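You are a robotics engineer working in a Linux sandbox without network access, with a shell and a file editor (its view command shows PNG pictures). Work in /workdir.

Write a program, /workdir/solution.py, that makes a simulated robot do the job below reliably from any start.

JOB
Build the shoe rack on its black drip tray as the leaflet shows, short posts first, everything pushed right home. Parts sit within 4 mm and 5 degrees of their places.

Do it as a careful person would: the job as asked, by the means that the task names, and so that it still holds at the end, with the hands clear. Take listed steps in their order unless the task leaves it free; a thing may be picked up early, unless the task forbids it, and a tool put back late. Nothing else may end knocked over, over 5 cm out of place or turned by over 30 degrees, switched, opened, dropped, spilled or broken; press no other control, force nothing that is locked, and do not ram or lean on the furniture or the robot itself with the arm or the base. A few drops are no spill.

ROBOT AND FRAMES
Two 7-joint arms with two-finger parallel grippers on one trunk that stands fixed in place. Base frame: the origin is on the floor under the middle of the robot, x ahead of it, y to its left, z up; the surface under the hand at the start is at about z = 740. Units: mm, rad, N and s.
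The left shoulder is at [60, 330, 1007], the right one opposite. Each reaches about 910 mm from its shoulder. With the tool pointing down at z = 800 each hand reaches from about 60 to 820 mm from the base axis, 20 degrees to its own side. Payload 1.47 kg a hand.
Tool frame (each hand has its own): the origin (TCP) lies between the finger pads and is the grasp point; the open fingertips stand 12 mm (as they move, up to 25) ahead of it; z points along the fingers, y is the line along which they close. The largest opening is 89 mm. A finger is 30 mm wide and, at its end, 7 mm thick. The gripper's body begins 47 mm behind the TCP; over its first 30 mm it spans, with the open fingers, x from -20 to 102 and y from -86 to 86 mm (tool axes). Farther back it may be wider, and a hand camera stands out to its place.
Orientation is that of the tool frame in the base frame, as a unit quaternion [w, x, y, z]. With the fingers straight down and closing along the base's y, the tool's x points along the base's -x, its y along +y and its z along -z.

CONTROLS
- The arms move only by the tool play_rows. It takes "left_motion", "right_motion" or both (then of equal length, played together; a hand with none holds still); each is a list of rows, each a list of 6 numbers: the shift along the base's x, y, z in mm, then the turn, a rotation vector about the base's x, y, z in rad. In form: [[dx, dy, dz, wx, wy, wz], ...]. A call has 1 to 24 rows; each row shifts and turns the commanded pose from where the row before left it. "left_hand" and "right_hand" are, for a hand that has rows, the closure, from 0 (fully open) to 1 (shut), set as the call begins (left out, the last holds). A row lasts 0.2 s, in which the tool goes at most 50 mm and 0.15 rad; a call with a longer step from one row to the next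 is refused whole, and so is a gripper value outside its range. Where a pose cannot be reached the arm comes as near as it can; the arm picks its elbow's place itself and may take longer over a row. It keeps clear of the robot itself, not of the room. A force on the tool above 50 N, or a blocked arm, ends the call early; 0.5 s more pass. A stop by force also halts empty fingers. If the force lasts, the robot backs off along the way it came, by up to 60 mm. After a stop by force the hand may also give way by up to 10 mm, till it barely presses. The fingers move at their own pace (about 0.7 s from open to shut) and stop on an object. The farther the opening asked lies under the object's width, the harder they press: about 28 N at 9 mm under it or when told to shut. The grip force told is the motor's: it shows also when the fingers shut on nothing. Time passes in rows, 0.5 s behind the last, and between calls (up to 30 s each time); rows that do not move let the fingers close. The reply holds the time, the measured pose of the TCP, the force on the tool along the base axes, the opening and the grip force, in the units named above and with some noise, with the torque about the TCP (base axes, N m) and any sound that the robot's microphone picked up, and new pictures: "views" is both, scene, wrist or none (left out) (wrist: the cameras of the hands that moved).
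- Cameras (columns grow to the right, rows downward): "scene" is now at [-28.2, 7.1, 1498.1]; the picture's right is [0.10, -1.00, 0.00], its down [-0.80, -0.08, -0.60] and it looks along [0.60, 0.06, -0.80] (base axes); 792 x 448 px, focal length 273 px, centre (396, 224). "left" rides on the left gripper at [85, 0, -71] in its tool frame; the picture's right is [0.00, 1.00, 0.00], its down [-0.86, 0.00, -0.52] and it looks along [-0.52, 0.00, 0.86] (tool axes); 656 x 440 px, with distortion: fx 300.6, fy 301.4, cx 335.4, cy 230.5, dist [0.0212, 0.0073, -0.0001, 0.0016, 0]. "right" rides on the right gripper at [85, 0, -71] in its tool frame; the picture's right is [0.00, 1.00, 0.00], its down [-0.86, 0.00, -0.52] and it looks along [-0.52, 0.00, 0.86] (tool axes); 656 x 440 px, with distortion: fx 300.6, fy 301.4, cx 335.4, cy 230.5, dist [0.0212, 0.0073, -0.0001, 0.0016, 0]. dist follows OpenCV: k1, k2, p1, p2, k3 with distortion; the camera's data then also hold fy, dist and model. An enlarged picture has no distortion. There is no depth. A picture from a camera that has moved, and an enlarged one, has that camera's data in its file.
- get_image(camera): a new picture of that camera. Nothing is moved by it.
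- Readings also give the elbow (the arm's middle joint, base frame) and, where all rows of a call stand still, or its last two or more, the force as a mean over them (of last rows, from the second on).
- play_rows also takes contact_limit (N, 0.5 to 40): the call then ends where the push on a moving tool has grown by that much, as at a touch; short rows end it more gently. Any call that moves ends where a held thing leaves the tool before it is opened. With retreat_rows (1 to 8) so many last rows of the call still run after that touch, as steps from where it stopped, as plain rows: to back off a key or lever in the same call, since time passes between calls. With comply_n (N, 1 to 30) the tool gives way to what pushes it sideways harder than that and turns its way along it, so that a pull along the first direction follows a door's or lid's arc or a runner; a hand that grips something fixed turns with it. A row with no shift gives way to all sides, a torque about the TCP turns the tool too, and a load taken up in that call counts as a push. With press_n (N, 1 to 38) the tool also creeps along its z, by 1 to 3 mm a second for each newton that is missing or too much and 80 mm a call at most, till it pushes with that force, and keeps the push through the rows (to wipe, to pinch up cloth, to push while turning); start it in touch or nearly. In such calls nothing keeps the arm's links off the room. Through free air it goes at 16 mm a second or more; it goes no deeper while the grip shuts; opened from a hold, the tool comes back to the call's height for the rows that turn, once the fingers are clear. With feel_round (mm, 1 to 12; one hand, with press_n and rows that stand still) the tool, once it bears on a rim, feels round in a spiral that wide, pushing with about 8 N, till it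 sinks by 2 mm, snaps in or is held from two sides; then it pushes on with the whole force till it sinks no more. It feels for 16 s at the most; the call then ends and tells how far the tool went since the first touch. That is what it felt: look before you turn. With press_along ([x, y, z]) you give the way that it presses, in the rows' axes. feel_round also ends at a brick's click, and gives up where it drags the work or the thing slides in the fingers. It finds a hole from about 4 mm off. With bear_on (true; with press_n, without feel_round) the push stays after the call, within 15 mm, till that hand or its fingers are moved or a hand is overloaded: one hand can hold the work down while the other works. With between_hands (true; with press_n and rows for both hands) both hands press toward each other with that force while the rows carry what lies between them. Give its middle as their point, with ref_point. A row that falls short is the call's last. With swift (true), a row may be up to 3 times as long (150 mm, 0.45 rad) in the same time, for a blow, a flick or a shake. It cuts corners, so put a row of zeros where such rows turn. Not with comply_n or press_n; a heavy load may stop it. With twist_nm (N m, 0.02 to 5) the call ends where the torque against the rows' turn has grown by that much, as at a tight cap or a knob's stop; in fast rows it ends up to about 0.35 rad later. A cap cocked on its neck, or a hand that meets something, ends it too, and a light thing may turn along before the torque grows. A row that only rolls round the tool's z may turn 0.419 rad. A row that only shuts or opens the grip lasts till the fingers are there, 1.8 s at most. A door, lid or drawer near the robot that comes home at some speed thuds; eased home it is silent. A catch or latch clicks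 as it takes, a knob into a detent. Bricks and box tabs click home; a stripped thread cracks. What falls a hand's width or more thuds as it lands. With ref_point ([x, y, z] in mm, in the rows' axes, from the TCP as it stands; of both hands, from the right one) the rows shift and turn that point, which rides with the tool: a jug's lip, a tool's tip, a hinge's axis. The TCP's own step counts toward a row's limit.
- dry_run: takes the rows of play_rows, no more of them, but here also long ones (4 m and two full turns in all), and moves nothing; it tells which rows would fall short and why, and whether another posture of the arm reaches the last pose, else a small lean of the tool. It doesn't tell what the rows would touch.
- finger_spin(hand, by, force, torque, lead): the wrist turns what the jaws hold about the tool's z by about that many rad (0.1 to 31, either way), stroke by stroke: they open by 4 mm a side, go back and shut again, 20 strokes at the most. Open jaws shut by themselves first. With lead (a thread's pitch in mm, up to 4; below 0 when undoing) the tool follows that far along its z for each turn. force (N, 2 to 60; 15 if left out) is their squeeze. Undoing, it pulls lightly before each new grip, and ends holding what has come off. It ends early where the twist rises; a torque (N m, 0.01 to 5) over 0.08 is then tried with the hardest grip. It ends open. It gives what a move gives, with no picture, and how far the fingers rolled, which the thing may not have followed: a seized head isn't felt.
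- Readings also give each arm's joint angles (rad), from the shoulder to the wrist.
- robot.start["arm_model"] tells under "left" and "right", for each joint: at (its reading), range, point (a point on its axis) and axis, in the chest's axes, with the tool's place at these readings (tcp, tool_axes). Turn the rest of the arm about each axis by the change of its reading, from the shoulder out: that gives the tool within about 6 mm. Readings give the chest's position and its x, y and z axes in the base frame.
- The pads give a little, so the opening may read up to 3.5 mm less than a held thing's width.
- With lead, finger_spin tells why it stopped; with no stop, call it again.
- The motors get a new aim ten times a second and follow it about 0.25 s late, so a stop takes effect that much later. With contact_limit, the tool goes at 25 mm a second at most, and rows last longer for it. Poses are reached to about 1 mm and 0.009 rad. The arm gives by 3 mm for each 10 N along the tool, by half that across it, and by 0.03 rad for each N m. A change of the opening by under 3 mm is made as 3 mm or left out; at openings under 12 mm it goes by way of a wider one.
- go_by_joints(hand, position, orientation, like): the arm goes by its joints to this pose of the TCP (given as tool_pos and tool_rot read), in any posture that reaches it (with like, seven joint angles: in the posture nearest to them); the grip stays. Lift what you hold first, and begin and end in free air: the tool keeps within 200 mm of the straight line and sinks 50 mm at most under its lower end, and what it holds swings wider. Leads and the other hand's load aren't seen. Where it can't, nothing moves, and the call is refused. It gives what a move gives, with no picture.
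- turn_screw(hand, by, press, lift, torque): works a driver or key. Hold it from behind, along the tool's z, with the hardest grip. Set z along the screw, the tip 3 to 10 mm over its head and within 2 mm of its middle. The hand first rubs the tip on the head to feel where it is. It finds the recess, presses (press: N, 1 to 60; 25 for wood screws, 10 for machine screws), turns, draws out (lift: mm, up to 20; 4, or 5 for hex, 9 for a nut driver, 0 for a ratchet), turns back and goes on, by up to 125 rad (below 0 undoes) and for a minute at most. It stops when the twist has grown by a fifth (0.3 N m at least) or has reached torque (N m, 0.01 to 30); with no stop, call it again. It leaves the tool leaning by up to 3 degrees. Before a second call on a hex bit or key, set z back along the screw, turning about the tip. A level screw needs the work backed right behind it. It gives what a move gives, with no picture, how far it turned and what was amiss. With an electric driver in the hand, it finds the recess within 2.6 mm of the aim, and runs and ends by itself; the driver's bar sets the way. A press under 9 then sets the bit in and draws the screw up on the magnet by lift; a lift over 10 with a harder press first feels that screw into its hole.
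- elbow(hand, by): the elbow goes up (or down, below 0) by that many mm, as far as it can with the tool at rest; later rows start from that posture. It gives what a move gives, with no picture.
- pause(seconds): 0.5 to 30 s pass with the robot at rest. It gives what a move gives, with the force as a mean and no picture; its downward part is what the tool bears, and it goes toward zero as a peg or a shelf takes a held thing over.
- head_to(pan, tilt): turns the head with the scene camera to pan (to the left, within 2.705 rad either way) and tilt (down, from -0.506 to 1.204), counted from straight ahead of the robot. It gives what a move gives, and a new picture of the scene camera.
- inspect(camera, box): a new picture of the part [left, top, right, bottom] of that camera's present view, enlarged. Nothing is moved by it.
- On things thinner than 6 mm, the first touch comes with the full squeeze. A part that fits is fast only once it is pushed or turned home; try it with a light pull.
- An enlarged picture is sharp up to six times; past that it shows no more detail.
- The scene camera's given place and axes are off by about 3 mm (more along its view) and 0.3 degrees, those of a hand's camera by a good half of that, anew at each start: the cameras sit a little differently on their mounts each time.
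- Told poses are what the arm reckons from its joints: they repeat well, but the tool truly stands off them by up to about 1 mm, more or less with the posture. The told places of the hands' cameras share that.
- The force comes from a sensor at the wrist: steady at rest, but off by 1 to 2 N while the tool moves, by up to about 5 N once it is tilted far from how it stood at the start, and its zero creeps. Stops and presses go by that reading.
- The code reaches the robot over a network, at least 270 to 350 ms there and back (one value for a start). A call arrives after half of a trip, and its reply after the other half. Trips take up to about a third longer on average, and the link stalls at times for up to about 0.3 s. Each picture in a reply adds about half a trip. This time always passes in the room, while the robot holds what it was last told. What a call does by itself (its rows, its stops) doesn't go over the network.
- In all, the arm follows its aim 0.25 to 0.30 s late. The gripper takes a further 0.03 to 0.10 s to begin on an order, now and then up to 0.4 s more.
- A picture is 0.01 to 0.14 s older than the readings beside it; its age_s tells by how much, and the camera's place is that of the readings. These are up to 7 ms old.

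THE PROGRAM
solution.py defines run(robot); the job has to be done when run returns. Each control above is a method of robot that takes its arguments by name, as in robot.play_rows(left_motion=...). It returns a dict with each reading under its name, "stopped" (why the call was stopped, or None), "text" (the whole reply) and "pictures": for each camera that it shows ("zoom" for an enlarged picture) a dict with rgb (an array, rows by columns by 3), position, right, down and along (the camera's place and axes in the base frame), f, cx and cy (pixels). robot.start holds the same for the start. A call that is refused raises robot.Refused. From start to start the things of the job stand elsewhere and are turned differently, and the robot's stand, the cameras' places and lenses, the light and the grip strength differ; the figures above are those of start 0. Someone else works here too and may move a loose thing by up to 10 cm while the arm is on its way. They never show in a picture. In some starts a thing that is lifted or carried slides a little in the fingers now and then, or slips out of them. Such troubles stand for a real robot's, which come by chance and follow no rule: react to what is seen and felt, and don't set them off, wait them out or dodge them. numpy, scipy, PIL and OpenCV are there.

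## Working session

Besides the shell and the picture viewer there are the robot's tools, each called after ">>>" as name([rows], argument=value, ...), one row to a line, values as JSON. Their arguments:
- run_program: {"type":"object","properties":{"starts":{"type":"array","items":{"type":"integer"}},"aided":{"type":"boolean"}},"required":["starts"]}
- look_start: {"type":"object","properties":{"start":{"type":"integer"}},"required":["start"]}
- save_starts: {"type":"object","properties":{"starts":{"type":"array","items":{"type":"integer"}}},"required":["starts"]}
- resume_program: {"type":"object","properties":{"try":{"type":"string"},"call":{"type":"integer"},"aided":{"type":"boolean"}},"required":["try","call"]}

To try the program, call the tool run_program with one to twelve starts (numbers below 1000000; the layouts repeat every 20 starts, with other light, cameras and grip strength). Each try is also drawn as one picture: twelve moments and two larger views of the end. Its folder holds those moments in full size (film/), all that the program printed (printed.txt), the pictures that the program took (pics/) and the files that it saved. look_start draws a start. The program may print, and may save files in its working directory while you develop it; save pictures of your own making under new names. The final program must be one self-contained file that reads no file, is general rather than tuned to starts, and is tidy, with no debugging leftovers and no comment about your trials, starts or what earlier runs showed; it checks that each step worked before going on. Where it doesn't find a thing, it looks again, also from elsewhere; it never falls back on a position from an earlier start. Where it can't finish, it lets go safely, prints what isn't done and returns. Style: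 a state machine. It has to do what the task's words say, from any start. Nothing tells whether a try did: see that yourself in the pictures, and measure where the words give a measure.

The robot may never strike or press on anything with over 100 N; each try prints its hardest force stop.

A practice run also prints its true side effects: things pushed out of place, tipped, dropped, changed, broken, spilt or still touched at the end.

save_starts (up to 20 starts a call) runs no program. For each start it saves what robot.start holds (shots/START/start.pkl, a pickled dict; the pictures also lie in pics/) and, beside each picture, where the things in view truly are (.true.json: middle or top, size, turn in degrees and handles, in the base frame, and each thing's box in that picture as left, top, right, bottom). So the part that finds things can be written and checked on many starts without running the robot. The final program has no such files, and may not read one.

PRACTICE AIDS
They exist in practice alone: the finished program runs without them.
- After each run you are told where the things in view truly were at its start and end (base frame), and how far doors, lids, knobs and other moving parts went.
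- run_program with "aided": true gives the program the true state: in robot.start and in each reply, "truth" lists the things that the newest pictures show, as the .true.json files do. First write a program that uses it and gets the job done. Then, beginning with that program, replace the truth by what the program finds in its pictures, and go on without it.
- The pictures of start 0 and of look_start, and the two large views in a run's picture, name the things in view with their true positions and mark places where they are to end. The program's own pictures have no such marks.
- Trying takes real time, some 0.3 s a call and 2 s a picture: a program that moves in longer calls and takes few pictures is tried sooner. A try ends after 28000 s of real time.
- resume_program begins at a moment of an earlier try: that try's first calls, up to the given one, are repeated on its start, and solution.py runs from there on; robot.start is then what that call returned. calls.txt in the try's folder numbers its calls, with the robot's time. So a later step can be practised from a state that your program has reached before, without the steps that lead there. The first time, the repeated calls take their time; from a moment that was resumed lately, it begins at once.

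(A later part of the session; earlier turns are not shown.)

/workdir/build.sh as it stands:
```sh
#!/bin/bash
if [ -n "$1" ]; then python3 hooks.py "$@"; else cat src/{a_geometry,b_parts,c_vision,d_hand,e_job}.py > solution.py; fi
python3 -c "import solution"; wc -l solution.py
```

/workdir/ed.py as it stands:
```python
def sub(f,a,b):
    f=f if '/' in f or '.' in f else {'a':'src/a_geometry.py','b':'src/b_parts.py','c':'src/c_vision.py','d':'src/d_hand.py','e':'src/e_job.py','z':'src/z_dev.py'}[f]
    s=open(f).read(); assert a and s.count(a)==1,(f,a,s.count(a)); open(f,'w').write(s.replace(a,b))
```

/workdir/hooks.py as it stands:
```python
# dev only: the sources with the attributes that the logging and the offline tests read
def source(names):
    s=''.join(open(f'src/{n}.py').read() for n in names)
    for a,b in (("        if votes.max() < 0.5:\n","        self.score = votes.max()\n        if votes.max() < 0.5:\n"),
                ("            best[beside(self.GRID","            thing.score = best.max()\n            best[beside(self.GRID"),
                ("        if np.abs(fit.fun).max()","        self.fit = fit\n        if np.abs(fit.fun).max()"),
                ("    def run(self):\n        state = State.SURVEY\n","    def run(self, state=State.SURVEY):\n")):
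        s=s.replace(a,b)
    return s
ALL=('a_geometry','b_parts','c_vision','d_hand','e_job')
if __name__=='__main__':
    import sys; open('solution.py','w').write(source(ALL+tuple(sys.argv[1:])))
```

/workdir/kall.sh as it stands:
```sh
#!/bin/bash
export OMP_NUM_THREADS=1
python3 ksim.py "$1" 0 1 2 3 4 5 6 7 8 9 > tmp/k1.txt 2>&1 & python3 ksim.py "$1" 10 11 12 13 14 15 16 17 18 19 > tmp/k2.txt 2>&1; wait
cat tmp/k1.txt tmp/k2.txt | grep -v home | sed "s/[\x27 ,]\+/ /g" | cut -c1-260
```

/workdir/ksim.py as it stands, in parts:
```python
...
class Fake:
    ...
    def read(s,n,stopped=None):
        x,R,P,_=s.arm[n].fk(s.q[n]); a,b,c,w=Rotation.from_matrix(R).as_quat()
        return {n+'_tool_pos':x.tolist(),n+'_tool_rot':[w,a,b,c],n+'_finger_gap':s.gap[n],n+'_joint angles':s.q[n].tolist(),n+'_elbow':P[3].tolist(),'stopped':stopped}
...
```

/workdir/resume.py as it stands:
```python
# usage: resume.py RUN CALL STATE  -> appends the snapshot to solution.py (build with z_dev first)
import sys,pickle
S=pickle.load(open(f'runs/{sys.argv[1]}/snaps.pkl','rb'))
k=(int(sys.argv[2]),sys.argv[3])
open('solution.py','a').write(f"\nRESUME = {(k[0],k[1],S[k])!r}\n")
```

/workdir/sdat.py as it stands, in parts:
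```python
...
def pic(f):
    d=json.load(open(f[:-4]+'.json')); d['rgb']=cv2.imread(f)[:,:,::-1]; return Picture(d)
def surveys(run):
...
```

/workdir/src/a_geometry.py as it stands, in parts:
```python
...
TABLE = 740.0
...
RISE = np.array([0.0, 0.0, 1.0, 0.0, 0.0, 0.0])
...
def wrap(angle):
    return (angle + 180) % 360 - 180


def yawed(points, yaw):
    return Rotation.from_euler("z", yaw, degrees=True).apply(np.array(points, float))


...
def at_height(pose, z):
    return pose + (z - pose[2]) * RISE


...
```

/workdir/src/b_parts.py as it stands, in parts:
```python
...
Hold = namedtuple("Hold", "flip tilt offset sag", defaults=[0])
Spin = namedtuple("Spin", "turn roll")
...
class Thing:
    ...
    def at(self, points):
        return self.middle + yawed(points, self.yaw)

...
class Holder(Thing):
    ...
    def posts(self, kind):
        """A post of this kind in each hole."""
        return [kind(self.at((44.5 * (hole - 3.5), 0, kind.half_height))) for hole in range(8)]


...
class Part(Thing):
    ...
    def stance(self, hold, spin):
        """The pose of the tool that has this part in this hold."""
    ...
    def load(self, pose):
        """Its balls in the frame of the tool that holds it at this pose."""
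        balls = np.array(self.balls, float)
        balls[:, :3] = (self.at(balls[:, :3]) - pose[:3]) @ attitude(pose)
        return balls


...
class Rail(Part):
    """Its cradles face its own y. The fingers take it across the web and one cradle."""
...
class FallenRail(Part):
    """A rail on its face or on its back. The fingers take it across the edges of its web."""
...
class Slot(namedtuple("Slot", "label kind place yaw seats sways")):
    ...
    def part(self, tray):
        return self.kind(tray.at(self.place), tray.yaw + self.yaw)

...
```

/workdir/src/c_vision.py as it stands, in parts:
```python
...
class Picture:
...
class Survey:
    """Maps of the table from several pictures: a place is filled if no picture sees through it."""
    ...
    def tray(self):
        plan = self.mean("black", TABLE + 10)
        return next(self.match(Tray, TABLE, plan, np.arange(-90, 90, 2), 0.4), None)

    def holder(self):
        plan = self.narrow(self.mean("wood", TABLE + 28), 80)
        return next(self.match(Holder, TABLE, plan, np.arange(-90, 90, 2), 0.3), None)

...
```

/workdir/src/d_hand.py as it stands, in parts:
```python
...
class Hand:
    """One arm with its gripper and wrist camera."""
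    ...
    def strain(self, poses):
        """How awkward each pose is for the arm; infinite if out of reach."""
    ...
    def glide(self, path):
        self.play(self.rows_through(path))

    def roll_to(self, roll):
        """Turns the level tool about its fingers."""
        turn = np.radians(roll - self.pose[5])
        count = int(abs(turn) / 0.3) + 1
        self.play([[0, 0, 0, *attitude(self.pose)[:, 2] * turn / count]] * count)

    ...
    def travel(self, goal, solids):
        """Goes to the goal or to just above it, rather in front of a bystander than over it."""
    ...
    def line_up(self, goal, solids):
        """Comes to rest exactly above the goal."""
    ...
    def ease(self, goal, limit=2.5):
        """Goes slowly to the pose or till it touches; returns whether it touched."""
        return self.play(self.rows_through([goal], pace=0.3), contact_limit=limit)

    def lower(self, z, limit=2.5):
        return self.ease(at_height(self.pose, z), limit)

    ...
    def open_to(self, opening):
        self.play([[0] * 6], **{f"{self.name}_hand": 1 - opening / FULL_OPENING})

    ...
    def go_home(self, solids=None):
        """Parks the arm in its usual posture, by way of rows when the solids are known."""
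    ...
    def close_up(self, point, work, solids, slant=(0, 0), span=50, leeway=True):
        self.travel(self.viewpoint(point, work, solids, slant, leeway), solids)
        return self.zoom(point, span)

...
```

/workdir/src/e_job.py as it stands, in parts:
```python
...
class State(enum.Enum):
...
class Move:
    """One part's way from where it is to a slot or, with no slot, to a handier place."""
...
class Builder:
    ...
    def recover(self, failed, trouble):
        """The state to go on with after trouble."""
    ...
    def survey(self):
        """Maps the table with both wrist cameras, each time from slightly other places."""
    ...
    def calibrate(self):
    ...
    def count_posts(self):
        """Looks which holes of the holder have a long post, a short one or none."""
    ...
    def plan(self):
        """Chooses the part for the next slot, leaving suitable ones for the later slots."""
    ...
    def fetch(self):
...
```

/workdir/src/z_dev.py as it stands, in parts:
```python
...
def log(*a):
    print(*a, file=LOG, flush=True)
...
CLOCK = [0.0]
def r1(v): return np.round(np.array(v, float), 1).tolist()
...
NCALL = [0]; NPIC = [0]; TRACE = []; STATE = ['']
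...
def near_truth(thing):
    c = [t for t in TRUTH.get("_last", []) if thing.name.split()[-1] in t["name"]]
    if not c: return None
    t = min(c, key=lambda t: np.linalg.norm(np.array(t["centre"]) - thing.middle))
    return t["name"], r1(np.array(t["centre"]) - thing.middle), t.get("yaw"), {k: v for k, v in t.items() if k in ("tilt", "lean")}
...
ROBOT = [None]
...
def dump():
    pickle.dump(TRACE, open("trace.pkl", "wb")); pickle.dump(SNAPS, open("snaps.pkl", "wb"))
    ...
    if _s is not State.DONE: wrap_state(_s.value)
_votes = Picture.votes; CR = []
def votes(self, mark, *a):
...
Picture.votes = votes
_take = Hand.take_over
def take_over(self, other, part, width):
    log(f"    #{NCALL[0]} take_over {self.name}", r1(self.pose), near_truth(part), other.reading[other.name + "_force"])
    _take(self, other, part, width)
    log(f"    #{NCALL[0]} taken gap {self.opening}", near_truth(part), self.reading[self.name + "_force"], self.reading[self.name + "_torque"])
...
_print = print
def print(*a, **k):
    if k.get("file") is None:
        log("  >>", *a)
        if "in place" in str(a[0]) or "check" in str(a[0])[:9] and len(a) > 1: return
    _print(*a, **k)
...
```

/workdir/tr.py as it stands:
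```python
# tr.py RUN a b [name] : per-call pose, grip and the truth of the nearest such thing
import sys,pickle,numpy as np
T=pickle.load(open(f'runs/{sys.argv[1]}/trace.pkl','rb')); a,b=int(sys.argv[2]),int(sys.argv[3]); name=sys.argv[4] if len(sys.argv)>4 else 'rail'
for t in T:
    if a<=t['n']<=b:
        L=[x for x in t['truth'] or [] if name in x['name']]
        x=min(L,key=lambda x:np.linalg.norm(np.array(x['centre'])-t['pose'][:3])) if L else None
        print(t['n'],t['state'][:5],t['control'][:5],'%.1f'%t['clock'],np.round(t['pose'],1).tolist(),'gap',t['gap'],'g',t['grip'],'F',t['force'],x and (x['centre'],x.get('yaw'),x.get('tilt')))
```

```bash
cd /workdir && python3 - <<'EOF'
s=open('src/z_dev.py').read()
a=s.index('_votes = Picture.votes; CR'); b=s.index('_take = Hand.take_over')
s=s[:a]+'''_walls = Picture.cradle_walls
def cradle_walls(self, rail):
    v = _walls(self, rail); log(f"    #{NCALL[0]} walls {v:.2f}"); WALLS.append(round(float(v), 2)); return v
WALLS = []
Picture.cradle_walls = cradle_walls
'''+s[b:]
open('src/z_dev.py','w').write(s)
EOF
cat > src/x_turn.py <<'EOF'


def lay(B, s):
    move = B.move
    hand, solids = move.hand, B.solids()
    helper = B.hands[hand is B.hands[0]]
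    rail = FallenRail((400, 100 * hand.side, 1200), -55 * hand.side)
    yaw = rail.yaw + move.hold.flip
    up = Rail(rail.middle - yawed((0, 4.5, 0), yaw), yaw)
    meeting = up.stance(move.hold, Spin(0, 0))
    standby = meeting - (*yawed((160, 0, 0), rail.yaw), 0, 0, 0)
    hand.travel(standby, solids)
    helper.travel(np.r_[rail.at((106, 0, 0)), rail.yaw + 180, 90, 0], solids)
    helper.roll_to(90 * s)
    hand.ease(meeting)
    helper.take_over(hand, rail, 44)
    hand.glide([meeting + 70 * RISE])
    helper.roll_to(0)
    move.hold = Hold(0, 12, 0)
    meeting = rail.stance(move.hold, Spin(0, 0))
    hand.glide([meeting + 60 * RISE]); hand.lower(meeting[2], 6)
    hand.take_over(helper, rail, 27)
    hand.glide([at_height(standby, hand.pose[2])])
    helper.go_home(solids)
    spot = FallenRail((*move.part.at((0, 5, 0))[:2], TABLE + 17), move.part.yaw)
    spin = min(FallenRail.spins, key=lambda spin: hand.strain(spot.stance(move.hold, spin)[None])[0])
    pose = spot.stance(move.hold, spin)
    hand.line_up(pose, solids); hand.lower(pose[2] - 1)
    hand.load = None; hand.open_to(42)
    log("LAID", s, "z", hand.pose[2] - pose[2], near_truth(spot))
    return spot


def run(robot):
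    ROBOT[0] = robot
    B = Builder(robot)
    try:
        B.survey(); B.calibrate(); B.count_posts()
        rng = np.random.default_rng(int(abs(B.tray.middle[0] * 7 + B.tray.middle[1])))
        B.todo = [s for s in B.todo if s.kind is Rail]
        done = []
        for n in range(2):
            rails = [p for p in B.loose if type(p) is Rail and all(np.linalg.norm(p.middle - d) > 25 for d in done)]
            keys = []
            for hand in (B.hands[1], B.hands[0]) if n == 0 else B.hands:
                for rail in [rails[i] for i in rng.permutation(len(rails))]:
                    grips = B.grips(rail)
                    keys = sorted((k for k in grips if k[0] is hand and k[1].offset == 0 and 0 <= k[1].tilt <= 25), key=lambda k: grips[k][0])
                    if keys: break
                if keys: break
            key = keys[0]
            B.move = move = Move(0, hand, key[1], rail, grips[key][1], rail, grips[key][1])
            B.fetch()
            s = (1, -1)[(n + (move.hold.flip > 0)) % 2]
            spot = lay(B, s)
            done.append(spot.middle)
            _print(hand.name, "laid", near_truth(spot))
            B.loose.append(spot)
            B.survey(); B.loose += B.holder.posts(LongPost)
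            B.doubted += [r.middle for r in B.loose if type(r) is Rail and np.linalg.norm(r.middle - spot.middle) < 25]
            if B.doubted: B.survey(); B.loose += B.holder.posts(LongPost)
            state = B.plan()
            if type(B.move.part) is not FallenRail: _print("no fallen rail planned"); continue
            move = B.move
            _print(" ", move.hand.name, "fallen at", r1(move.part.middle - spot.middle), round(wrap(2 * (move.part.yaw - spot.yaw)) / 2))
            while state is not State.SURVEY:
                try: state = getattr(B, state.value)()
                except Trouble as t: _print(state, t); state = B.recover(state, t)
            B.survey(); B.loose += B.holder.posts(LongPost)
            _print("  walls", WALLS[-2:], "then", near_truth(move.part))
            found = min((r for r in B.loose if type(r) is Rail), key=lambda r: np.linalg.norm(r.middle - move.part.middle))
            move.hand.close_up(found.middle, np.r_[found.middle, 0, 20, 0], B.solids(), slant=(-0.3, 0), span=50)
            log("RESULT pic", NPIC[0], NCALL[0])
    except Exception:
        _print(traceback.format_exc()[-500:])
    dump()
    _print("clock", CLOCK[0], "calls", NCALL[0])
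EOF
./build.sh z_dev x_turn
```

```text
1704 solution.py
```

>>> run_program(starts=[520,522,525,527,529,533], aided=true)

```text
start 520: the program ran to its end; ended at 799 s after 365 calls; force stops 0; side effects: none; picture: runs/025_start520/film.png
truly, at the start (base frame, mm): rack drip tray middle [579.0, 95.0, 754.0], turned -92.0 degrees; short post middle [371.0, 180.0, 775.0], turned -91.0 degrees; short post middle [370.0, 135.0, 775.0], turned -91.0 degrees; short post middle [369.0, 91.0, 775.0], turned -91.0 degrees; short post middle [368.0, 46.0, 775.0], turned -91.0 degrees; side rail middle [535.0, 351.0, 762.0], turned -86.0 degrees; side rail middle [624.0, 427.0, 762.0], turned -86.0 degrees; shelf tube middle [570.0, -181.0, 760.0], turned 11.0 degrees; shelf tube middle [579.0, -224.0, 760.0], turned 11.0 degrees; shelf tube middle [587.0, -266.0, 760.0], turned 11.0 degrees; long post middle [375.0, 358.0, 815.0], turned -91.0 degrees; long post middle [374.0, 313.0, 815.0], turned -91.0 degrees; long post middle [373.0, 269.0, 815.0], turned -91.0 degrees; long post middle [372.0, 224.0, 815.0], turned -91.0 degrees; side rail middle [494.0, 492.0, 762.0], turned -92.0 degrees; side rail middle [575.0, 609.0, 762.0], turned -128.0 degrees
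truly, at the end (base frame, mm): rack drip tray middle [579.0, 95.0, 754.0], turned -92.0 degrees; short post middle [371.0, 180.0, 775.0], turned -91.0 degrees; short post middle [370.0, 135.0, 775.0], turned -91.0 degrees; short post middle [369.0, 91.0, 775.0], turned -91.0 degrees; short post middle [368.0, 46.0, 775.0], turned -91.0 degrees; side rail middle [535.0, 358.0, 762.0], turned -87.0 degrees; side rail middle [628.0, 426.0, 757.0], turned -86.0 degrees; shelf tube middle [570.0, -181.0, 760.0], turned 11.0 degrees; shelf tube middle [579.0, -224.0, 760.0], turned 11.0 degrees; shelf tube middle [587.0, -266.0, 760.0], turned 11.0 degrees; long post middle [375.0, 358.0, 815.0], turned -91.0 degrees; long post middle [374.0, 313.0, 815.0], turned -91.0 degrees; long post middle [373.0, 269.0, 815.0], turned -91.0 degrees; long post middle [372.0, 224.0, 815.0], turned -91.0 degrees; side rail middle [494.0, 492.0, 762.0], turned -92.0 degrees; side rail middle [575.0, 609.0, 762.0], turned -128.0 degrees
left laid ('side rail', [-0.8, -0.5, 0.0], -86.0, {'tilt': 90})
  left fallen at [0.2, 2.5, 0.0] -1
State.STAND_UP the part slipped down to the fingertips
  walls [] then ('side rail', [2.0, -4.0, 0.0], -86.0, {'tilt': 90})
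left laid ('side rail', [-1.7, -0.5, 0.0], -86.0, {'tilt': 90})
  left fallen at [-0.7, 2.5, 0.0] -1
  walls [0.78, 0.08] then ('side rail', [-1.0, 4.0, 5.0], -87.0, {'tilt': 0})
clock 798.6 calls 365

start 522: the program ran to its end; ended at 699 s after 319 calls; force stops 0; side effects: none; picture: runs/025_start522/film.png
truly, at the start (base frame, mm): rack drip tray middle [486.0, 169.0, 754.0], turned -95.0 degrees; short post middle [294.0, 212.0, 775.0], turned -94.0 degrees; short post middle [291.0, 167.0, 775.0], turned -94.0 degrees; short post middle [288.0, 123.0, 775.0], turned -94.0 degrees; short post middle [284.0, 79.0, 775.0], turned -94.0 degrees; side rail middle [482.0, 395.0, 762.0], turned -90.0 degrees; side rail middle [645.0, 456.0, 762.0], turned -88.0 degrees; shelf tube middle [481.0, -112.0, 760.0], turned -24.0 degrees; shelf tube middle [463.0, -151.0, 760.0], turned -24.0 degrees; shelf tube middle [446.0, -190.0, 760.0], turned -24.0 degrees; long post middle [307.0, 389.0, 815.0], turned -94.0 degrees; long post middle [303.0, 345.0, 815.0], turned -94.0 degrees; long post middle [300.0, 301.0, 815.0], turned -94.0 degrees; long post middle [297.0, 256.0, 815.0], turned -94.0 degrees; side rail middle [438.0, 515.0, 762.0], turned 90.0 degrees; side rail middle [506.0, 642.0, 762.0], turned -62.0 degrees
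truly, at the end (base frame, mm): rack drip tray middle [486.0, 169.0, 754.0], turned -95.0 degrees; short post middle [294.0, 212.0, 775.0], turned -94.0 degrees; short post middle [291.0, 167.0, 775.0], turned -94.0 degrees; short post middle [288.0, 123.0, 775.0], turned -94.0 degrees; short post middle [284.0, 79.0, 775.0], turned -94.0 degrees; side rail middle [482.0, 396.0, 757.0], turned -90.0 degrees; side rail middle [645.0, 456.0, 762.0], turned -88.0 degrees; shelf tube middle [481.0, -112.0, 760.0], turned -24.0 degrees; shelf tube middle [463.0, -151.0, 760.0], turned -24.0 degrees; shelf tube middle [446.0, -190.0, 760.0], turned -24.0 degrees; long post middle [307.0, 389.0, 815.0], turned -94.0 degrees; long post middle [303.0, 345.0, 815.0], turned -94.0 degrees; long post middle [300.0, 301.0, 815.0], turned -94.0 degrees; long post middle [297.0, 256.0, 815.0], turned -94.0 degrees; side rail middle [438.0, 515.0, 762.0], turned 90.0 degrees; side rail middle [503.0, 649.0, 762.0], turned -63.0 degrees
left laid ('side rail', [0.3, 0.2, 0.0], -90.0, {'tilt': 90})
no fallen rail planned
left laid ('side rail', [1.2, -1.0, 0.0], -62.0, {'tilt': 90})
  left fallen at [2.2, 3.0, 0.0] -1
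  walls [1.09, 0.1] then ('side rail', [-5.0, 3.0, 5.0], -63.0, {'tilt': 0})
clock 698.2 calls 319

start 525: the program ran to its end; ended at 685 s after 317 calls; force stops 0; side effects: none; picture: runs/025_start525/film.png
truly, at the start (base frame, mm): rack drip tray middle [687.0, 124.0, 754.0], turned -91.0 degrees; short post middle [493.0, 193.0, 775.0], turned -84.0 degrees; short post middle [497.0, 149.0, 775.0], turned -84.0 degrees; short post middle [501.0, 105.0, 775.0], turned -84.0 degrees; short post middle [506.0, 60.0, 775.0], turned -84.0 degrees; side rail middle [682.0, 346.0, 762.0], turned -90.0 degrees; side rail middle [686.0, 419.0, 762.0], turned -88.0 degrees; shelf tube middle [731.0, -110.0, 760.0], turned 5.0 degrees; shelf tube middle [735.0, -153.0, 760.0], turned 5.0 degrees; shelf tube middle [738.0, -196.0, 760.0], turned 5.0 degrees; long post middle [475.0, 370.0, 815.0], turned -84.0 degrees; long post middle [480.0, 326.0, 815.0], turned -84.0 degrees; long post middle [484.0, 282.0, 815.0], turned -84.0 degrees; long post middle [488.0, 237.0, 815.0], turned -84.0 degrees; side rail middle [738.0, 505.0, 762.0], turned -82.0 degrees; side rail middle [739.0, 622.0, 762.0], turned -76.0 degrees
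truly, at the end (base frame, mm): rack drip tray middle [687.0, 124.0, 754.0], turned -91.0 degrees; short post middle [493.0, 193.0, 775.0], turned -84.0 degrees; short post middle [497.0, 149.0, 775.0], turned -84.0 degrees; short post middle [501.0, 105.0, 775.0], turned -84.0 degrees; short post middle [506.0, 60.0, 775.0], turned -84.0 degrees; side rail middle [682.0, 346.0, 762.0], turned -90.0 degrees; side rail middle [686.0, 419.0, 762.0], turned -88.0 degrees; shelf tube middle [731.0, -110.0, 760.0], turned 5.0 degrees; shelf tube middle [735.0, -153.0, 760.0], turned 5.0 degrees; shelf tube middle [738.0, -196.0, 760.0], turned 5.0 degrees; long post middle [475.0, 370.0, 815.0], turned -84.0 degrees; long post middle [480.0, 326.0, 815.0], turned -84.0 degrees; long post middle [484.0, 282.0, 815.0], turned -84.0 degrees; long post middle [488.0, 237.0, 815.0], turned -84.0 degrees; side rail middle [739.0, 507.0, 762.0], turned -81.0 degrees; side rail middle [740.0, 621.0, 757.0], turned -76.0 degrees
left laid ('side rail', [1.5, 0.2, 0.0], -82.0, {'tilt': 90})
  left fallen at [1.5, -1.8, 0.0] 1
  walls [0.06, 0.64] then ('side rail', [1.0, 5.0, 5.0], -81.0, {'tilt': 0})
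left laid ('side rail', [2.3, 0.3, 0.0], -76.0, {'tilt': 90})
no fallen rail planned
clock 684.3 calls 317

start 527: the program ran to its end; ended at 600 s after 290 calls; force stops 0; side effects: none; picture: runs/025_start527/film.png
truly, at the start (base frame, mm): rack drip tray middle [658.0, 167.0, 754.0], turned -96.0 degrees; short post middle [437.0, 159.0, 775.0], turned -98.0 degrees; short post middle [431.0, 115.0, 775.0], turned -98.0 degrees; short post middle [424.0, 71.0, 775.0], turned -98.0 degrees; short post middle [418.0, 27.0, 775.0], turned -98.0 degrees; side rail middle [625.0, 399.0, 762.0], turned -87.0 degrees; side rail middle [669.0, 461.0, 762.0], turned -89.0 degrees; shelf tube middle [658.0, -115.0, 760.0], turned -6.0 degrees; shelf tube middle [654.0, -158.0, 760.0], turned -6.0 degrees; shelf tube middle [650.0, -201.0, 760.0], turned -6.0 degrees; long post middle [463.0, 335.0, 815.0], turned -98.0 degrees; long post middle [457.0, 291.0, 815.0], turned -98.0 degrees; long post middle [450.0, 247.0, 815.0], turned -98.0 degrees; long post middle [444.0, 203.0, 815.0], turned -98.0 degrees; side rail middle [684.0, 566.0, 762.0], turned -79.0 degrees; side rail middle [503.0, 706.0, 762.0], turned 86.0 degrees
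truly, at the end (base frame, mm): rack drip tray middle [658.0, 167.0, 754.0], turned -96.0 degrees; short post middle [437.0, 159.0, 775.0], turned -98.0 degrees; short post middle [431.0, 115.0, 775.0], turned -98.0 degrees; short post middle [424.0, 71.0, 775.0], turned -98.0 degrees; short post middle [418.0, 27.0, 775.0], turned -98.0 degrees; side rail middle [654.0, 407.0, 757.0], turned -88.0 degrees; side rail middle [669.0, 461.0, 762.0], turned -89.0 degrees; shelf tube middle [658.0, -115.0, 760.0], turned -6.0 degrees; shelf tube middle [654.0, -158.0, 760.0], turned -6.0 degrees; shelf tube middle [650.0, -201.0, 760.0], turned -6.0 degrees; long post middle [463.0, 335.0, 815.0], turned -98.0 degrees; long post middle [457.0, 291.0, 815.0], turned -98.0 degrees; long post middle [450.0, 247.0, 815.0], turned -98.0 degrees; long post middle [444.0, 203.0, 815.0], turned -98.0 degrees; side rail middle [684.0, 564.0, 757.0], turned -79.0 degrees; side rail middle [503.0, 706.0, 762.0], turned 86.0 degrees
left laid ('side rail', [1.7, -1.0, 0.0], -88.0, {'tilt': 90})
  left fallen at [1.7, -3.0, 0.0] 0
State.FETCH the fingers met something above the fallen side rail
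  walls [] then ('side rail', [28.0, 13.0, 0.0], -88.0, {'tilt': 90})
left laid ('side rail', [-0.2, 0.6, 0.0], -79.0, {'tilt': 90})
no fallen rail planned
clock 599.6 calls 290

start 529: the program ran to its end; ended at 825 s after 381 calls; force stops 0; side effects: none; picture: runs/025_start529/film.png
truly, at the start (base frame, mm): rack drip tray middle [645.0, 98.0, 754.0], turned -94.0 degrees; short post middle [422.0, 121.0, 775.0], turned -90.0 degrees; short post middle [422.0, 76.0, 775.0], turned -90.0 degrees; short post middle [422.0, 32.0, 775.0], turned -90.0 degrees; short post middle [422.0, -13.0, 775.0], turned -90.0 degrees; side rail middle [686.0, 338.0, 762.0], turned 81.0 degrees; side rail middle [671.0, 459.0, 762.0], turned 79.0 degrees; shelf tube middle [608.0, -149.0, 760.0], turned 2.0 degrees; shelf tube middle [609.0, -192.0, 760.0], turned 2.0 degrees; shelf tube middle [611.0, -235.0, 760.0], turned 2.0 degrees; long post middle [422.0, 299.0, 815.0], turned -90.0 degrees; long post middle [422.0, 254.0, 815.0], turned -90.0 degrees; long post middle [422.0, 210.0, 815.0], turned -90.0 degrees; long post middle [422.0, 165.0, 815.0], turned -90.0 degrees; side rail middle [654.0, 645.0, 762.0], turned -96.0 degrees; side rail middle [672.0, 565.0, 762.0], turned -88.0 degrees
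truly, at the end (base frame, mm): rack drip tray middle [645.0, 98.0, 754.0], turned -94.0 degrees; short post middle [422.0, 121.0, 775.0], turned -90.0 degrees; short post middle [422.0, 76.0, 775.0], turned -90.0 degrees; short post middle [422.0, 32.0, 775.0], turned -90.0 degrees; short post middle [422.0, -13.0, 775.0], turned -90.0 degrees; side rail middle [685.0, 337.0, 762.0], turned 81.0 degrees; side rail middle [671.0, 459.0, 762.0], turned 79.0 degrees; shelf tube middle [608.0, -149.0, 760.0], turned 2.0 degrees; shelf tube middle [609.0, -192.0, 760.0], turned 2.0 degrees; shelf tube middle [611.0, -235.0, 760.0], turned 2.0 degrees; long post middle [422.0, 299.0, 815.0], turned -90.0 degrees; long post middle [422.0, 254.0, 815.0], turned -90.0 degrees; long post middle [422.0, 210.0, 815.0], turned -90.0 degrees; long post middle [422.0, 165.0, 815.0], turned -90.0 degrees; side rail middle [654.0, 645.0, 762.0], turned -96.0 degrees; side rail middle [673.0, 569.0, 762.0], turned -90.0 degrees
left laid ('side rail', [-1.8, -1.5, 0.0], -88.0, {'tilt': 90})
  left fallen at [0.2, -0.5, 0.0] -2
  walls [0.05, 0.9] then ('side rail', [-1.0, 3.0, 5.0], -90.0, {'tilt': 0})
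left laid ('side rail', [-3.1, -0.3, 0.0], 81.0, {'tilt': 90})
  left fallen at [1.9, 1.7, 0.0] 0
  walls [0.07, 0.74] then ('side rail', [-5.0, -5.0, 5.0], 81.0, {'tilt': 0})
clock 823.9 calls 381

start 533: the program ran to its end; ended at 834 s after 384 calls; force stops 0; side effects: none; picture: runs/025_start533/film.png
truly, at the start (base frame, mm): rack drip tray middle [530.0, 42.0, 754.0], turned -88.0 degrees; short post middle [349.0, 101.0, 775.0], turned -86.0 degrees; short post middle [352.0, 56.0, 775.0], turned -86.0 degrees; short post middle [355.0, 12.0, 775.0], turned -86.0 degrees; short post middle [357.0, -33.0, 775.0], turned -86.0 degrees; side rail middle [535.0, 333.0, 762.0], turned -78.0 degrees; side rail middle [566.0, 433.0, 762.0], turned 92.0 degrees; shelf tube middle [555.0, -215.0, 760.0], turned 12.0 degrees; shelf tube middle [564.0, -257.0, 760.0], turned 12.0 degrees; shelf tube middle [574.0, -299.0, 760.0], turned 12.0 degrees; long post middle [337.0, 278.0, 815.0], turned -86.0 degrees; long post middle [340.0, 234.0, 815.0], turned -86.0 degrees; long post middle [343.0, 189.0, 815.0], turned -86.0 degrees; long post middle [346.0, 145.0, 815.0], turned -86.0 degrees; side rail middle [550.0, 574.0, 762.0], turned 105.0 degrees; side rail middle [489.0, 494.0, 762.0], turned -90.0 degrees
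truly, at the end (base frame, mm): rack drip tray middle [530.0, 42.0, 754.0], turned -88.0 degrees; short post middle [349.0, 101.0, 775.0], turned -86.0 degrees; short post middle [352.0, 56.0, 775.0], turned -86.0 degrees; short post middle [355.0, 12.0, 775.0], turned -86.0 degrees; short post middle [357.0, -33.0, 775.0], turned -86.0 degrees; side rail middle [535.0, 336.0, 762.0], turned -78.0 degrees; side rail middle [566.0, 433.0, 762.0], turned 92.0 degrees; shelf tube middle [555.0, -215.0, 760.0], turned 12.0 degrees; shelf tube middle [564.0, -257.0, 760.0], turned 12.0 degrees; shelf tube middle [574.0, -299.0, 760.0], turned 12.0 degrees; long post middle [337.0, 278.0, 815.0], turned -86.0 degrees; long post middle [340.0, 234.0, 815.0], turned -86.0 degrees; long post middle [343.0, 189.0, 815.0], turned -86.0 degrees; long post middle [346.0, 145.0, 815.0], turned -86.0 degrees; side rail middle [550.0, 574.0, 762.0], turned 105.0 degrees; side rail middle [489.0, 499.0, 762.0], turned -90.0 degrees
left laid ('side rail', [0.6, -0.8, 0.0], -78.0, {'tilt': 90})
  left fallen at [-0.4, -0.8, 0.0] 0
  walls [0.11, 0.85] then ('side rail', [1.0, 4.0, 5.0], -78.0, {'tilt': 0})
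left laid ('side rail', [-0.5, -0.7, 0.0], -90.0, {'tilt': 90})
  left fallen at [-0.5, 0.3, 0.0] -1
  walls [0.95, 0.12] then ('side rail', [1.0, 5.0, 5.0], -90.0, {'tilt': 0})
clock 833.1 calls 384
```

```bash
cd /workdir; for s in 522 525 527; do echo "== $s"; grep -n -A14 "LAID" runs/025_start$s/log.txt | grep -v "shelf tube\|leaflet\|spool\|sight\|tray" | cut -c1-170; done; echo == 520; grep -n -B12 -A3 "TROUBLE" runs/025_start520/log.txt | cut -c1-220; echo == 527;  grep -n -B6 -A1 "TROUBLE" runs/025_start527/log.txt | cut -c1-220
```

```text
== 522
50:LAID -1 z 2.108796728937591 ('side rail', [0.3, 0.2, 0.0], -90.0, {'tilt': 90})
51-[251s #113] survey
53-   side rail [436.0, 510.0, 762.0] 0.0 0.88
54-   side rail [646.0, 462.0, 762.0] 183.0 0.84
55-   side rail [504.0, 650.0, 762.0] 207.0 0.76
56-   side rail [482.0, 388.0, 762.0] 0.0 0.64
59-[292s #139] survey
61-   side rail [436.0, 510.0, 762.0] 0.0 0.88
62-   side rail [646.0, 462.0, 762.0] 183.0 0.84
63-   side rail [504.0, 650.0, 762.0] 207.0 0.76
64-   side rail [482.0, 404.0, 762.0] 180.0 0.64
--
81:LAID 1 z 4.608796728937591 ('side rail', [1.2, -1.0, 0.0], -62.0, {'tilt': 90})
82-[447s #203] survey
84-   side rail [436.0, 510.0, 762.0] 0.0 0.88
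85-   side rail [646.0, 462.0, 762.0] 183.0 0.84
86-   side rail [482.0, 404.0, 762.0] 180.0 0.64
87-   side rail [512.0, 636.0, 762.0] 27.0 0.6
90-[488s #229] survey
92-   side rail [436.0, 510.0, 762.0] 0.0 0.88
93-   side rail [646.0, 462.0, 762.0] 183.0 0.84
94-   side rail [482.0, 404.0, 762.0] 180.0 0.64
95-   fallen side rail [508.0, 646.0, 757.0] 27.0 0.91
== 525
49:LAID -1 z 2.9087967289376593 ('side rail', [1.5, 0.2, 0.0], -82.0, {'tilt': 90})
50-[242s #114] survey
52-   side rail [684.0, 348.0, 762.0] 180.0 0.84
53-   side rail [688.0, 422.0, 762.0] 183.0 0.83
54-   side rail [738.0, 626.0, 762.0] 195.0 0.71
55-   side rail [736.0, 492.0, 762.0] 9.0 0.65
57-[283s #140] survey
59-   side rail [684.0, 348.0, 762.0] 180.0 0.84
60-   side rail [688.0, 422.0, 762.0] 183.0 0.84
61-   side rail [740.0, 626.0, 762.0] 195.0 0.7
62-   fallen side rail [738.0, 502.0, 757.0] 9.0 0.96
--
102:LAID 1 z 4.108796728937591 ('side rail', [2.3, 0.3, 0.0], -76.0, {'tilt': 90})
103-[591s #265] survey
105-   side rail [684.0, 348.0, 762.0] 180.0 0.85
106-   side rail [688.0, 422.0, 762.0] 183.0 0.84
107-   side rail [740.0, 510.0, 762.0] 189.0 0.79
108-   side rail [740.0, 630.0, 762.0] 195.0 0.56
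110-[634s #291] survey
112-   side rail [684.0, 348.0, 762.0] 180.0 0.85
113-   side rail [688.0, 422.0, 762.0] 183.0 0.84
114-   side rail [738.0, 510.0, 762.0] 189.0 0.8
115-   side rail [742.0, 610.0, 762.0] 12.0 0.56
== 527
49:LAID -1 z 2.9087967289376593 ('side rail', [1.7, -1.0, 0.0], -88.0, {'tilt': 90})
50-[245s #114] survey
52-   side rail [670.0, 464.0, 762.0] 180.0 0.85
53-   side rail [684.0, 568.0, 762.0] 192.0 0.8
54-   side rail [504.0, 696.0, 762.0] 354.0 0.69
55-   side rail [624.0, 402.0, 762.0] 183.0 0.64
57-[286s #140] survey
59-   side rail [670.0, 464.0, 762.0] 180.0 0.84
60-   side rail [684.0, 568.0, 762.0] 192.0 0.8
61-   side rail [504.0, 696.0, 762.0] 354.0 0.69
62-   fallen side rail [626.0, 394.0, 757.0] 3.0 0.95
--
90:LAID 1 z 1.3087967289376365 ('side rail', [-0.2, 0.6, 0.0], -79.0, {'tilt': 90})
91-[509s #238] survey
93-   side rail [672.0, 464.0, 762.0] 180.0 0.86
94-   side rail [504.0, 696.0, 762.0] 357.0 0.7
95-   side rail [652.0, 414.0, 762.0] 183.0 0.63
96-   side rail [686.0, 552.0, 762.0] 9.0 0.6
98-[550s #264] survey
100-   side rail [672.0, 464.0, 762.0] 180.0 0.85
101-   side rail [504.0, 696.0, 762.0] 357.0 0.7
102-   side rail [652.0, 414.0, 762.0] 183.0 0.63
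103-   side rail [686.0, 572.0, 762.0] 192.0 0.61
== 520
62-   side rail [494.0, 500.0, 762.0] 177.0 0.88
63-   side rail [536.0, 358.0, 762.0] 183.0 0.86
64-   side rail [580.0, 618.0, 762.0] 141.0 0.7
65-   fallen side rail [626.0, 430.0, 757.0] 3.0 0.94
66-   leaflet [736.0, 148.0, 740.0] 4.0 0.56
67-   spool of thread [956.0, 586.0, 740.0] 0.0 0.56
68-[337s #167] plan
69-  move None left Hold(flip=0, tilt=0, offset=0, sag=0) [626.0, 430.0, 757.0] 3 Spin(turn=0, roll=0) -> [626.0, 430.0, 757.0] Spin(turn=0, roll=0) 7.0
70-[337s #167] fetch
71-    #174 play_rows {'contact_limit': 6} -> z 766.6 xy [626.5, 429.4] F [-0.3, -0.2, 0.5] T [0.02, -0.06, 0.01] gap 41.9 stop=None rows 7
72-  part was [626.0, 430.0, 757.0] 3.0 gap 28.1
73-[365s #176] stand_up
74:  TROUBLE the part slipped down to the fingertips
75-[365s #177] put_back
76-  set_down at [627.0, 430.1, 767.0, 3.0, 0.0, 0.0] shift [0.0, 0.0] yaw 0.0 pinch 0.0
77-    #179 play_rows {'contact_limit': 2.5} -> z 793.3 xy [626.8, 430.9] F [-0.3, 0.0, 0.0] T [0.01, -0.05, 0.01] gap 22.4 stop=stopped in row 2 (left hand): the force on the tool changed by as much as was asked; the co
== 527
63-   leaflet [828.0, 196.0, 740.0] 0.0 0.46
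64-   spool of thread [998.0, 630.0, 740.0] 0.0 0.4
65-[333s #166] plan
66-  move None left Hold(flip=0, tilt=0, offset=0, sag=0) [626.0, 394.0, 757.0] 3 Spin(turn=0, roll=0) -> [626.0, 394.0, 757.0] Spin(turn=0, roll=0) 6.3
67-[333s #166] fetch
68-    #173 play_rows {'contact_limit': 6} -> z 779.6 xy [626.5, 393.4] F [-0.3, -0.4, 1.1] T [0.03, 0.01, 0.02] gap 42.2 stop=stopped in row 6 (left hand): the force on the tool changed by as much as was asked; the comm
69:  TROUBLE the fingers met something above the fallen side rail
70-[357s #173] survey
```

```bash
cd /workdir && cat sdat.py; python3 tr.py 025_start520 174 181 rail | cut -c1-260; python3 tr.py 025_start527 171 175 rail | cut -c1-260
```

```text
# survey data sets: groups of 10 full wrist pictures from run folders, with the truth of tubes
import glob,json,pickle,re,os
import hooks; exec(hooks.source(hooks.ALL[:3]))
def pic(f):
    d=json.load(open(f[:-4]+'.json')); d['rgb']=cv2.imread(f)[:,:,::-1]; return Picture(d)
def surveys(run):
    F=sorted((f for f in glob.glob(f'runs/{run}/pics/*.png') if int(os.path.basename(f).split('_')[0])>0),key=lambda f:int(os.path.basename(f).split('_')[0]))
    T=pickle.load(open(f'runs/{run}/trace.pkl','rb')); P=[t for t in T if t['control'] in('inspect','get_image')]; S=[]; last=-99
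    for t,f in zip(P,F):
        if t['control']=='get_image':
            if t['state']!='survey': continue
            if not S or len(S[-1][1])==10 or t['n']>last+6: S.append((t['n'],[]))
            S[-1][1].append(f); last=t['n']
    return [s for s in S if len(s[1])==10]
def looks(run):
    """(file, point, found, score, state, label) of every close look"""
    F=sorted((f for f in glob.glob(f'runs/{run}/pics/*.png') if int(os.path.basename(f).split('_')[0])>0),key=lambda f:int(os.path.basename(f).split('_')[0]))
    T=pickle.load(open(f'runs/{run}/trace.pkl','rb')); P=[t for t in T if t['control'] in('inspect','get_image')]
    file={t['n']:(f,t) for t,f in zip(P,F)}; out=[]; label=None; yaw=None
    for l in open(f'runs/{run}/log.txt'):
        m=re.match(r'  move (.*?) (left|right) Hold.*?\) \[.*?\] (-?\d+) ',l)
        if m: label=m.group(1)
        m=re.match(r'    #(\d+) (sight|not found) (\[.*?\]).* score ([\d.]+)',l)
        if m and int(m.group(1)) in file:
            f,t=file[int(m.group(1))]; out.append(dict(file=f,point=np.array(eval(m.group(3))),found=m.group(2)=='sight',score=float(m.group(4)),state=t['state'],label=label,truth=t['truth'],run=run))
    return out
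def tube_looks(runs):
    D=[]
    for r in runs:
        L=looks(r); tubes=[]
        for t in pickle.load(open(f'runs/{r}/trace.pkl','rb')):
            tubes=[x for x in t['truth'] or [] if 'tube' in x['name'] and x['centre'][2]<770]
            if tubes: break
        t=max(tubes,key=lambda t:t['centre'][1]); c=np.array(t['centre'],float)
        for e in L:
            if e['point'][2]==760:
                a=yawed(e['point']-c,-t['yaw']); e['yaw']=t['yaw']+(180 if a[0]<0 else 0); e['along']=abs(a[0]); D.append(e)
    return D
174 fetch play_ 362.0 [626.5, 429.4, 766.6, 3.0, 0.1, 0.2] gap 41.9 g 0.1 F [-0.3, -0.2, 0.5] ([625.0, 427.0, 757.0], -86.0, 90)
175 fetch play_ 364.0 [627.0, 430.3, 766.9, 3.0, 0.2, 0.1] gap 28.1 g 20.8 F [-0.9, 0.3, 1.9] ([625.0, 430.0, 757.0], -85.0, 90)
176 fetch play_ 365.2 [626.5, 429.9, 785.5, 3.0, 0.2, 0.2] gap 28.1 g 20.7 F [-0.2, -0.1, 0.3] ([625.0, 430.0, 776.0], -61.0, 90)
178 put_b play_ 368.9 [626.7, 430.4, 806.5, 2.9, 0.1, -0.2] gap 22.4 g 21.0 F [-0.5, 0.1, 0.3] ([624.0, 428.0, 772.0], -91.0, 84)
179 put_b play_ 370.7 [626.8, 430.9, 793.3, 3.0, -0.0, -0.2] gap 22.4 g 20.8 F [-0.3, 0.0, 0.0] ([624.0, 428.0, 759.0], -87.0, 86)
180 put_b play_ 374.0 [628.6, 431.4, 791.1, 3.0, 0.3, -0.4] gap 22.1 g 20.6 F [-1.4, 1.7, 7.5] ([626.0, 428.0, 757.0], -87.0, 90)
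181 put_b play_ 377.3 [629.4, 429.8, 791.0, 3.0, 0.3, -0.1] gap 22.1 g 20.5 F [1.2, 0.1, 6.9] ([627.0, 426.0, 757.0], 96.0, 90)
171 fetch play_ 350.6 [400.0, 480.0, 1120.1, -0.1, 10.0, -0.1] gap 42.2 g 0.0 F [-0.4, 0.0, 0.3] ([503.0, 706.0, 762.0], 86.0, 0)
172 fetch play_ 354.0 [625.6, 394.0, 824.8, 3.0, 0.1, -0.0] gap 42.2 g 0.2 F [-0.2, 0.1, 0.3] ([654.0, 408.0, 757.0], -88.0, 90)
173 fetch play_ 357.1 [626.5, 393.4, 779.6, 3.0, 0.1, 0.1] gap 42.2 g 0.1 F [-0.3, -0.4, 1.1] ([654.0, 407.0, 757.0], -16.0, 90)
174 surve play_ 358.4 [625.8, 394.2, 813.7, 3.0, 0.2, -0.0] gap 42.2 g 0.0 F [-0.1, -0.1, 0.0] ([654.0, 407.0, 757.0], -88.0, 90)
175 surve play_ 359.9 [625.9, 393.9, 813.6, 3.0, 0.2, -0.0] gap 88.3 g 0.0 F [0.0, -0.2, 0.0] ([654.0, 407.0, 757.0], -88.0, 90)
```

```bash
cd /workdir && cat > t_fr.py <<'EOF'
from sdat import *
import sys
from multiprocessing import Pool
def job(a):
    run,n,files=a
    T=pickle.load(open(f'runs/{run}/trace.pkl','rb')); R={}
    seen=[x for t in T if n-1<=t['n']<=n+26 and t['state']=='survey' for x in t['truth'] or [] if 'rail' in x['name'] and x['centre'][2]<770]
    for x in seen: R[tuple(np.round(np.array(x['centre'][:2])/25))]=x
    S=Survey([pic(f) for f in files]); out=[]
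    U=list(S.rails(Rail)); F=list(S.rails(FallenRail))
    for x in R.values():
        c=np.array(x['centre'][:2]); best=lambda L:max([round(float(r.score),2) for r in L if np.linalg.norm(r.middle[:2]-c)<25],default=0)
        out.append((run,n,c.tolist(),x.get('tilt',0),best(U),best(F)))
    return out
if __name__=='__main__':
    J=[(r[5:],n,f) for p in sys.argv[1:] for r in sorted(glob.glob('runs/'+p)) for n,f in surveys(r[5:])]
    with Pool(os.cpu_count()) as P: O=sum(P.map(job,J),[])
    pickle.dump(O,open('tmp/fr.pkl','wb'))
    for name,sel in (('upright',[o for o in O if o[3]<30]),('fallen',[o for o in O if o[3]>=30])):
        u,f=np.array([o[4:] for o in sel]).T
        print(name,len(sel),'Rail',np.percentile(u,[0,5,50,95,100]).round(2),'Fallen',np.percentile(f,[0,5,50,95,100]).round(2),'diff',np.percentile(f-u,[0,5,50,95,100]).round(2))
    print(sorted([o for o in O if o[3]<30],key=lambda o:o[4]-o[5])[:6]); print(sorted([o for o in O if o[3]>=30],key=lambda o:o[5]-o[4])[:6])
EOF
nproc; time OMP_NUM_THREADS=1 python3 t_fr.py '025_*' '022_*' '020_*' '019_*' 2>&1 | tail -8
```

```text
2
upright 371 Rail [0.62 0.66 0.84 0.9  0.91] Fallen [0.52 0.56 0.64 0.75 0.84] diff [-0.34 -0.31 -0.21  0.1   0.16]
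fallen 72 Rail [0.55 0.57 0.61 0.65 0.65] Fallen [0.82 0.83 0.92 0.99 0.99] diff [0.24 0.25 0.31 0.34 0.35]
[('019_start207', 4, [503.0, 706.0], 0, 0.68, 0.84), ('019_start218', 4, [601.0, 654.0], 0, 0.67, 0.83), ('025_start527', 4, [503.0, 706.0], 0, 0.66, 0.81), ('025_start527', 120, [503.0, 706.0], 0, 0.66, 0.81), ('025_start527', 146, [503.0, 706.0], 0, 0.66, 0.81), ('022_start447', 4, [502.0, 706.0], 0, 0.66, 0.81)]
[('022_start450', 602, [472.0, 439.0], 90, 0.58, 0.82), ('022_start450', 1130, [472.0, 439.0], 90, 0.58, 0.82), ('022_start450', 218, [472.0, 439.0], 90, 0.58, 0.83), ('022_start450', 327, [472.0, 439.0], 90, 0.58, 0.83), ('022_start450', 437, [472.0, 439.0], 90, 0.57, 0.82), ('022_start450', 492, [472.0, 439.0], 90, 0.58, 0.83)]
real	6m17.777s
user	11m7.393s
sys	0m52.953s
```

```bash
cd /workdir && cat > tmp/e71.py <<'EOF'
from ed import sub
sub('e', "place) > 15 for place in self.doubted)]", "place) > 25 for place in self.doubted)]")
EOF
python3 -c "exec(open('tmp/e71.py').read())"; cat slides.py; python3 slides.py 6 runs/01[6-9]_* runs/020_* runs/022_* 2>&1 | cut -c1-150 | tail -50
```

```text
# in-hand motion of every carried part (aided runs), in the tool frame
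import sys,pickle,hooks; exec(hooks.source(hooks.ALL[:2]))
def carries(run):
    T=pickle.load(open(f'runs/{run}/trace.pkl','rb')); out=[]; cur=None
    for k,t in enumerate(T):
        if not t['load']:
            cur=None; continue
        if cur is None: cur=[T[k-1]]; out.append(cur)
        cur.append(t)
    return out
def track(c):
    o=[]; last=None
    for t in c:
        L=[x for x in t['truth'] or [] if 'tray' not in x['name']]
        if not L or t['control']=='inspect': continue
        R=attitude(t['pose']); rel=[((np.array(x['centre'])-t['pose'][:3])@R,x) for x in L]
        if last is None:
            r,x=min(rel,key=lambda r:np.linalg.norm(r[0]*[1,4,1])); name=x['name']; first=r
            if abs(r[1])>8 or np.linalg.norm(r)>70 or abs(c[1]['gap']-(26 if 'rail' in name else 16))>3: return []
        else:
            rel=[r for r in rel if r[1]['name']==name]
            if not rel: continue
            r,x=min(rel,key=lambda r:np.linalg.norm(r[0]-last))
            if np.linalg.norm(r-last)>25: continue
        last=r; o.append((t,r-first,x))
    return o
if __name__=='__main__':
  for run in sys.argv[2:]:
    run=run.replace('runs/','')
    for c in carries(run):
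        o=track(c); free=[e for e in o if e[0]['state']!='seat' or abs((e[0]['force'] or [0,0,0])[2])<2.5]
        if free and max(np.linalg.norm(e[1]) for e in free)>float(sys.argv[1]):
            s=[]; last=np.zeros(3)
            for t,d,x in o:
                if np.linalg.norm(d-last)>1.7: s.append(f"#{t['n']}{t['state'][0]}({t['clock']-c[0]['clock']:.0f}s){d.round().astype(int).tolist()}t{x.get('tilt')}".replace(' ','')); last=d
            print(run[4:],o[0][2]['name'],'tilt%.0f grip %s'%(c[0]['pose'][4],c[1]['grip']),*s[:7])
start203 side rail tilt25 grip 28.3 #495a(11s)[-6,0,9]t0 #508p(54s)[-7,0,12]t1
start205 side rail tilt25 grip 27.7 #542a(3s)[-4,-1,6]t0 #543a(5s)[-4,0,9]t1 #562p(82s)[-4,-1,6]t0
start219 side rail tilt25 grip 10.3 #198f(1s)[-7,0,17]t0 #199a(3s)[-8,-9,17]t3
start328 side rail tilt-12 grip 27.8 #187a(17s)[0,0,4]t24 #190s(25s)[0,-1,9]t3
start329 side rail tilt25 grip 28.1 #187a(7s)[-1,0,3]t0 #189a(10s)[-2,0,7]t5
start331 long post tilt22 grip 25.5 #388f(1s)[-9,0,23]t0 #390a(6s)[-22,0,17]t20 #395p(14s)[-31,-1,11]t22 #398p(24s)[-32,0,9]t25 #399p(27s)[-35,0,6]t29
start331 long post tilt32 grip 28.1 #458f(1s)[-8,-1,12]t0 #465s(17s)[-9,0,11]t2 #474p(74s)[-9,0,9]t3
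start339 side rail tilt12 grip 27.8 #549a(7s)[-1,0,2]t1 #551a(9s)[-1,0,5]t1
start203 side rail tilt25 grip 28.1 #226a(6s)[-1,0,2]t0 #229a(10s)[-3,0,6]t0
start450 side rail tilt0 grip 28.3 #789a(8s)[0,2,3]t14 #790a(10s)[-2,1,9]t16
start453 long post tilt22 grip 27.9 #417f(1s)[-7,0,17]t1
```

```bash
cd /workdir && ./build.sh z_dev && python3 resume.py 022_start450 212 survey; sed -n 211,215p runs/022_start450/calls.txt | cut -c1-160; (./kall.sh - > tmp/kall.txt 2>&1 &)
```

```text
1627 solution.py
211 391.4 s play_rows
212 392.5 s play_rows
213 394.5 s play_rows
214 396.2 s play_rows
215 402.0 s play_rows
```

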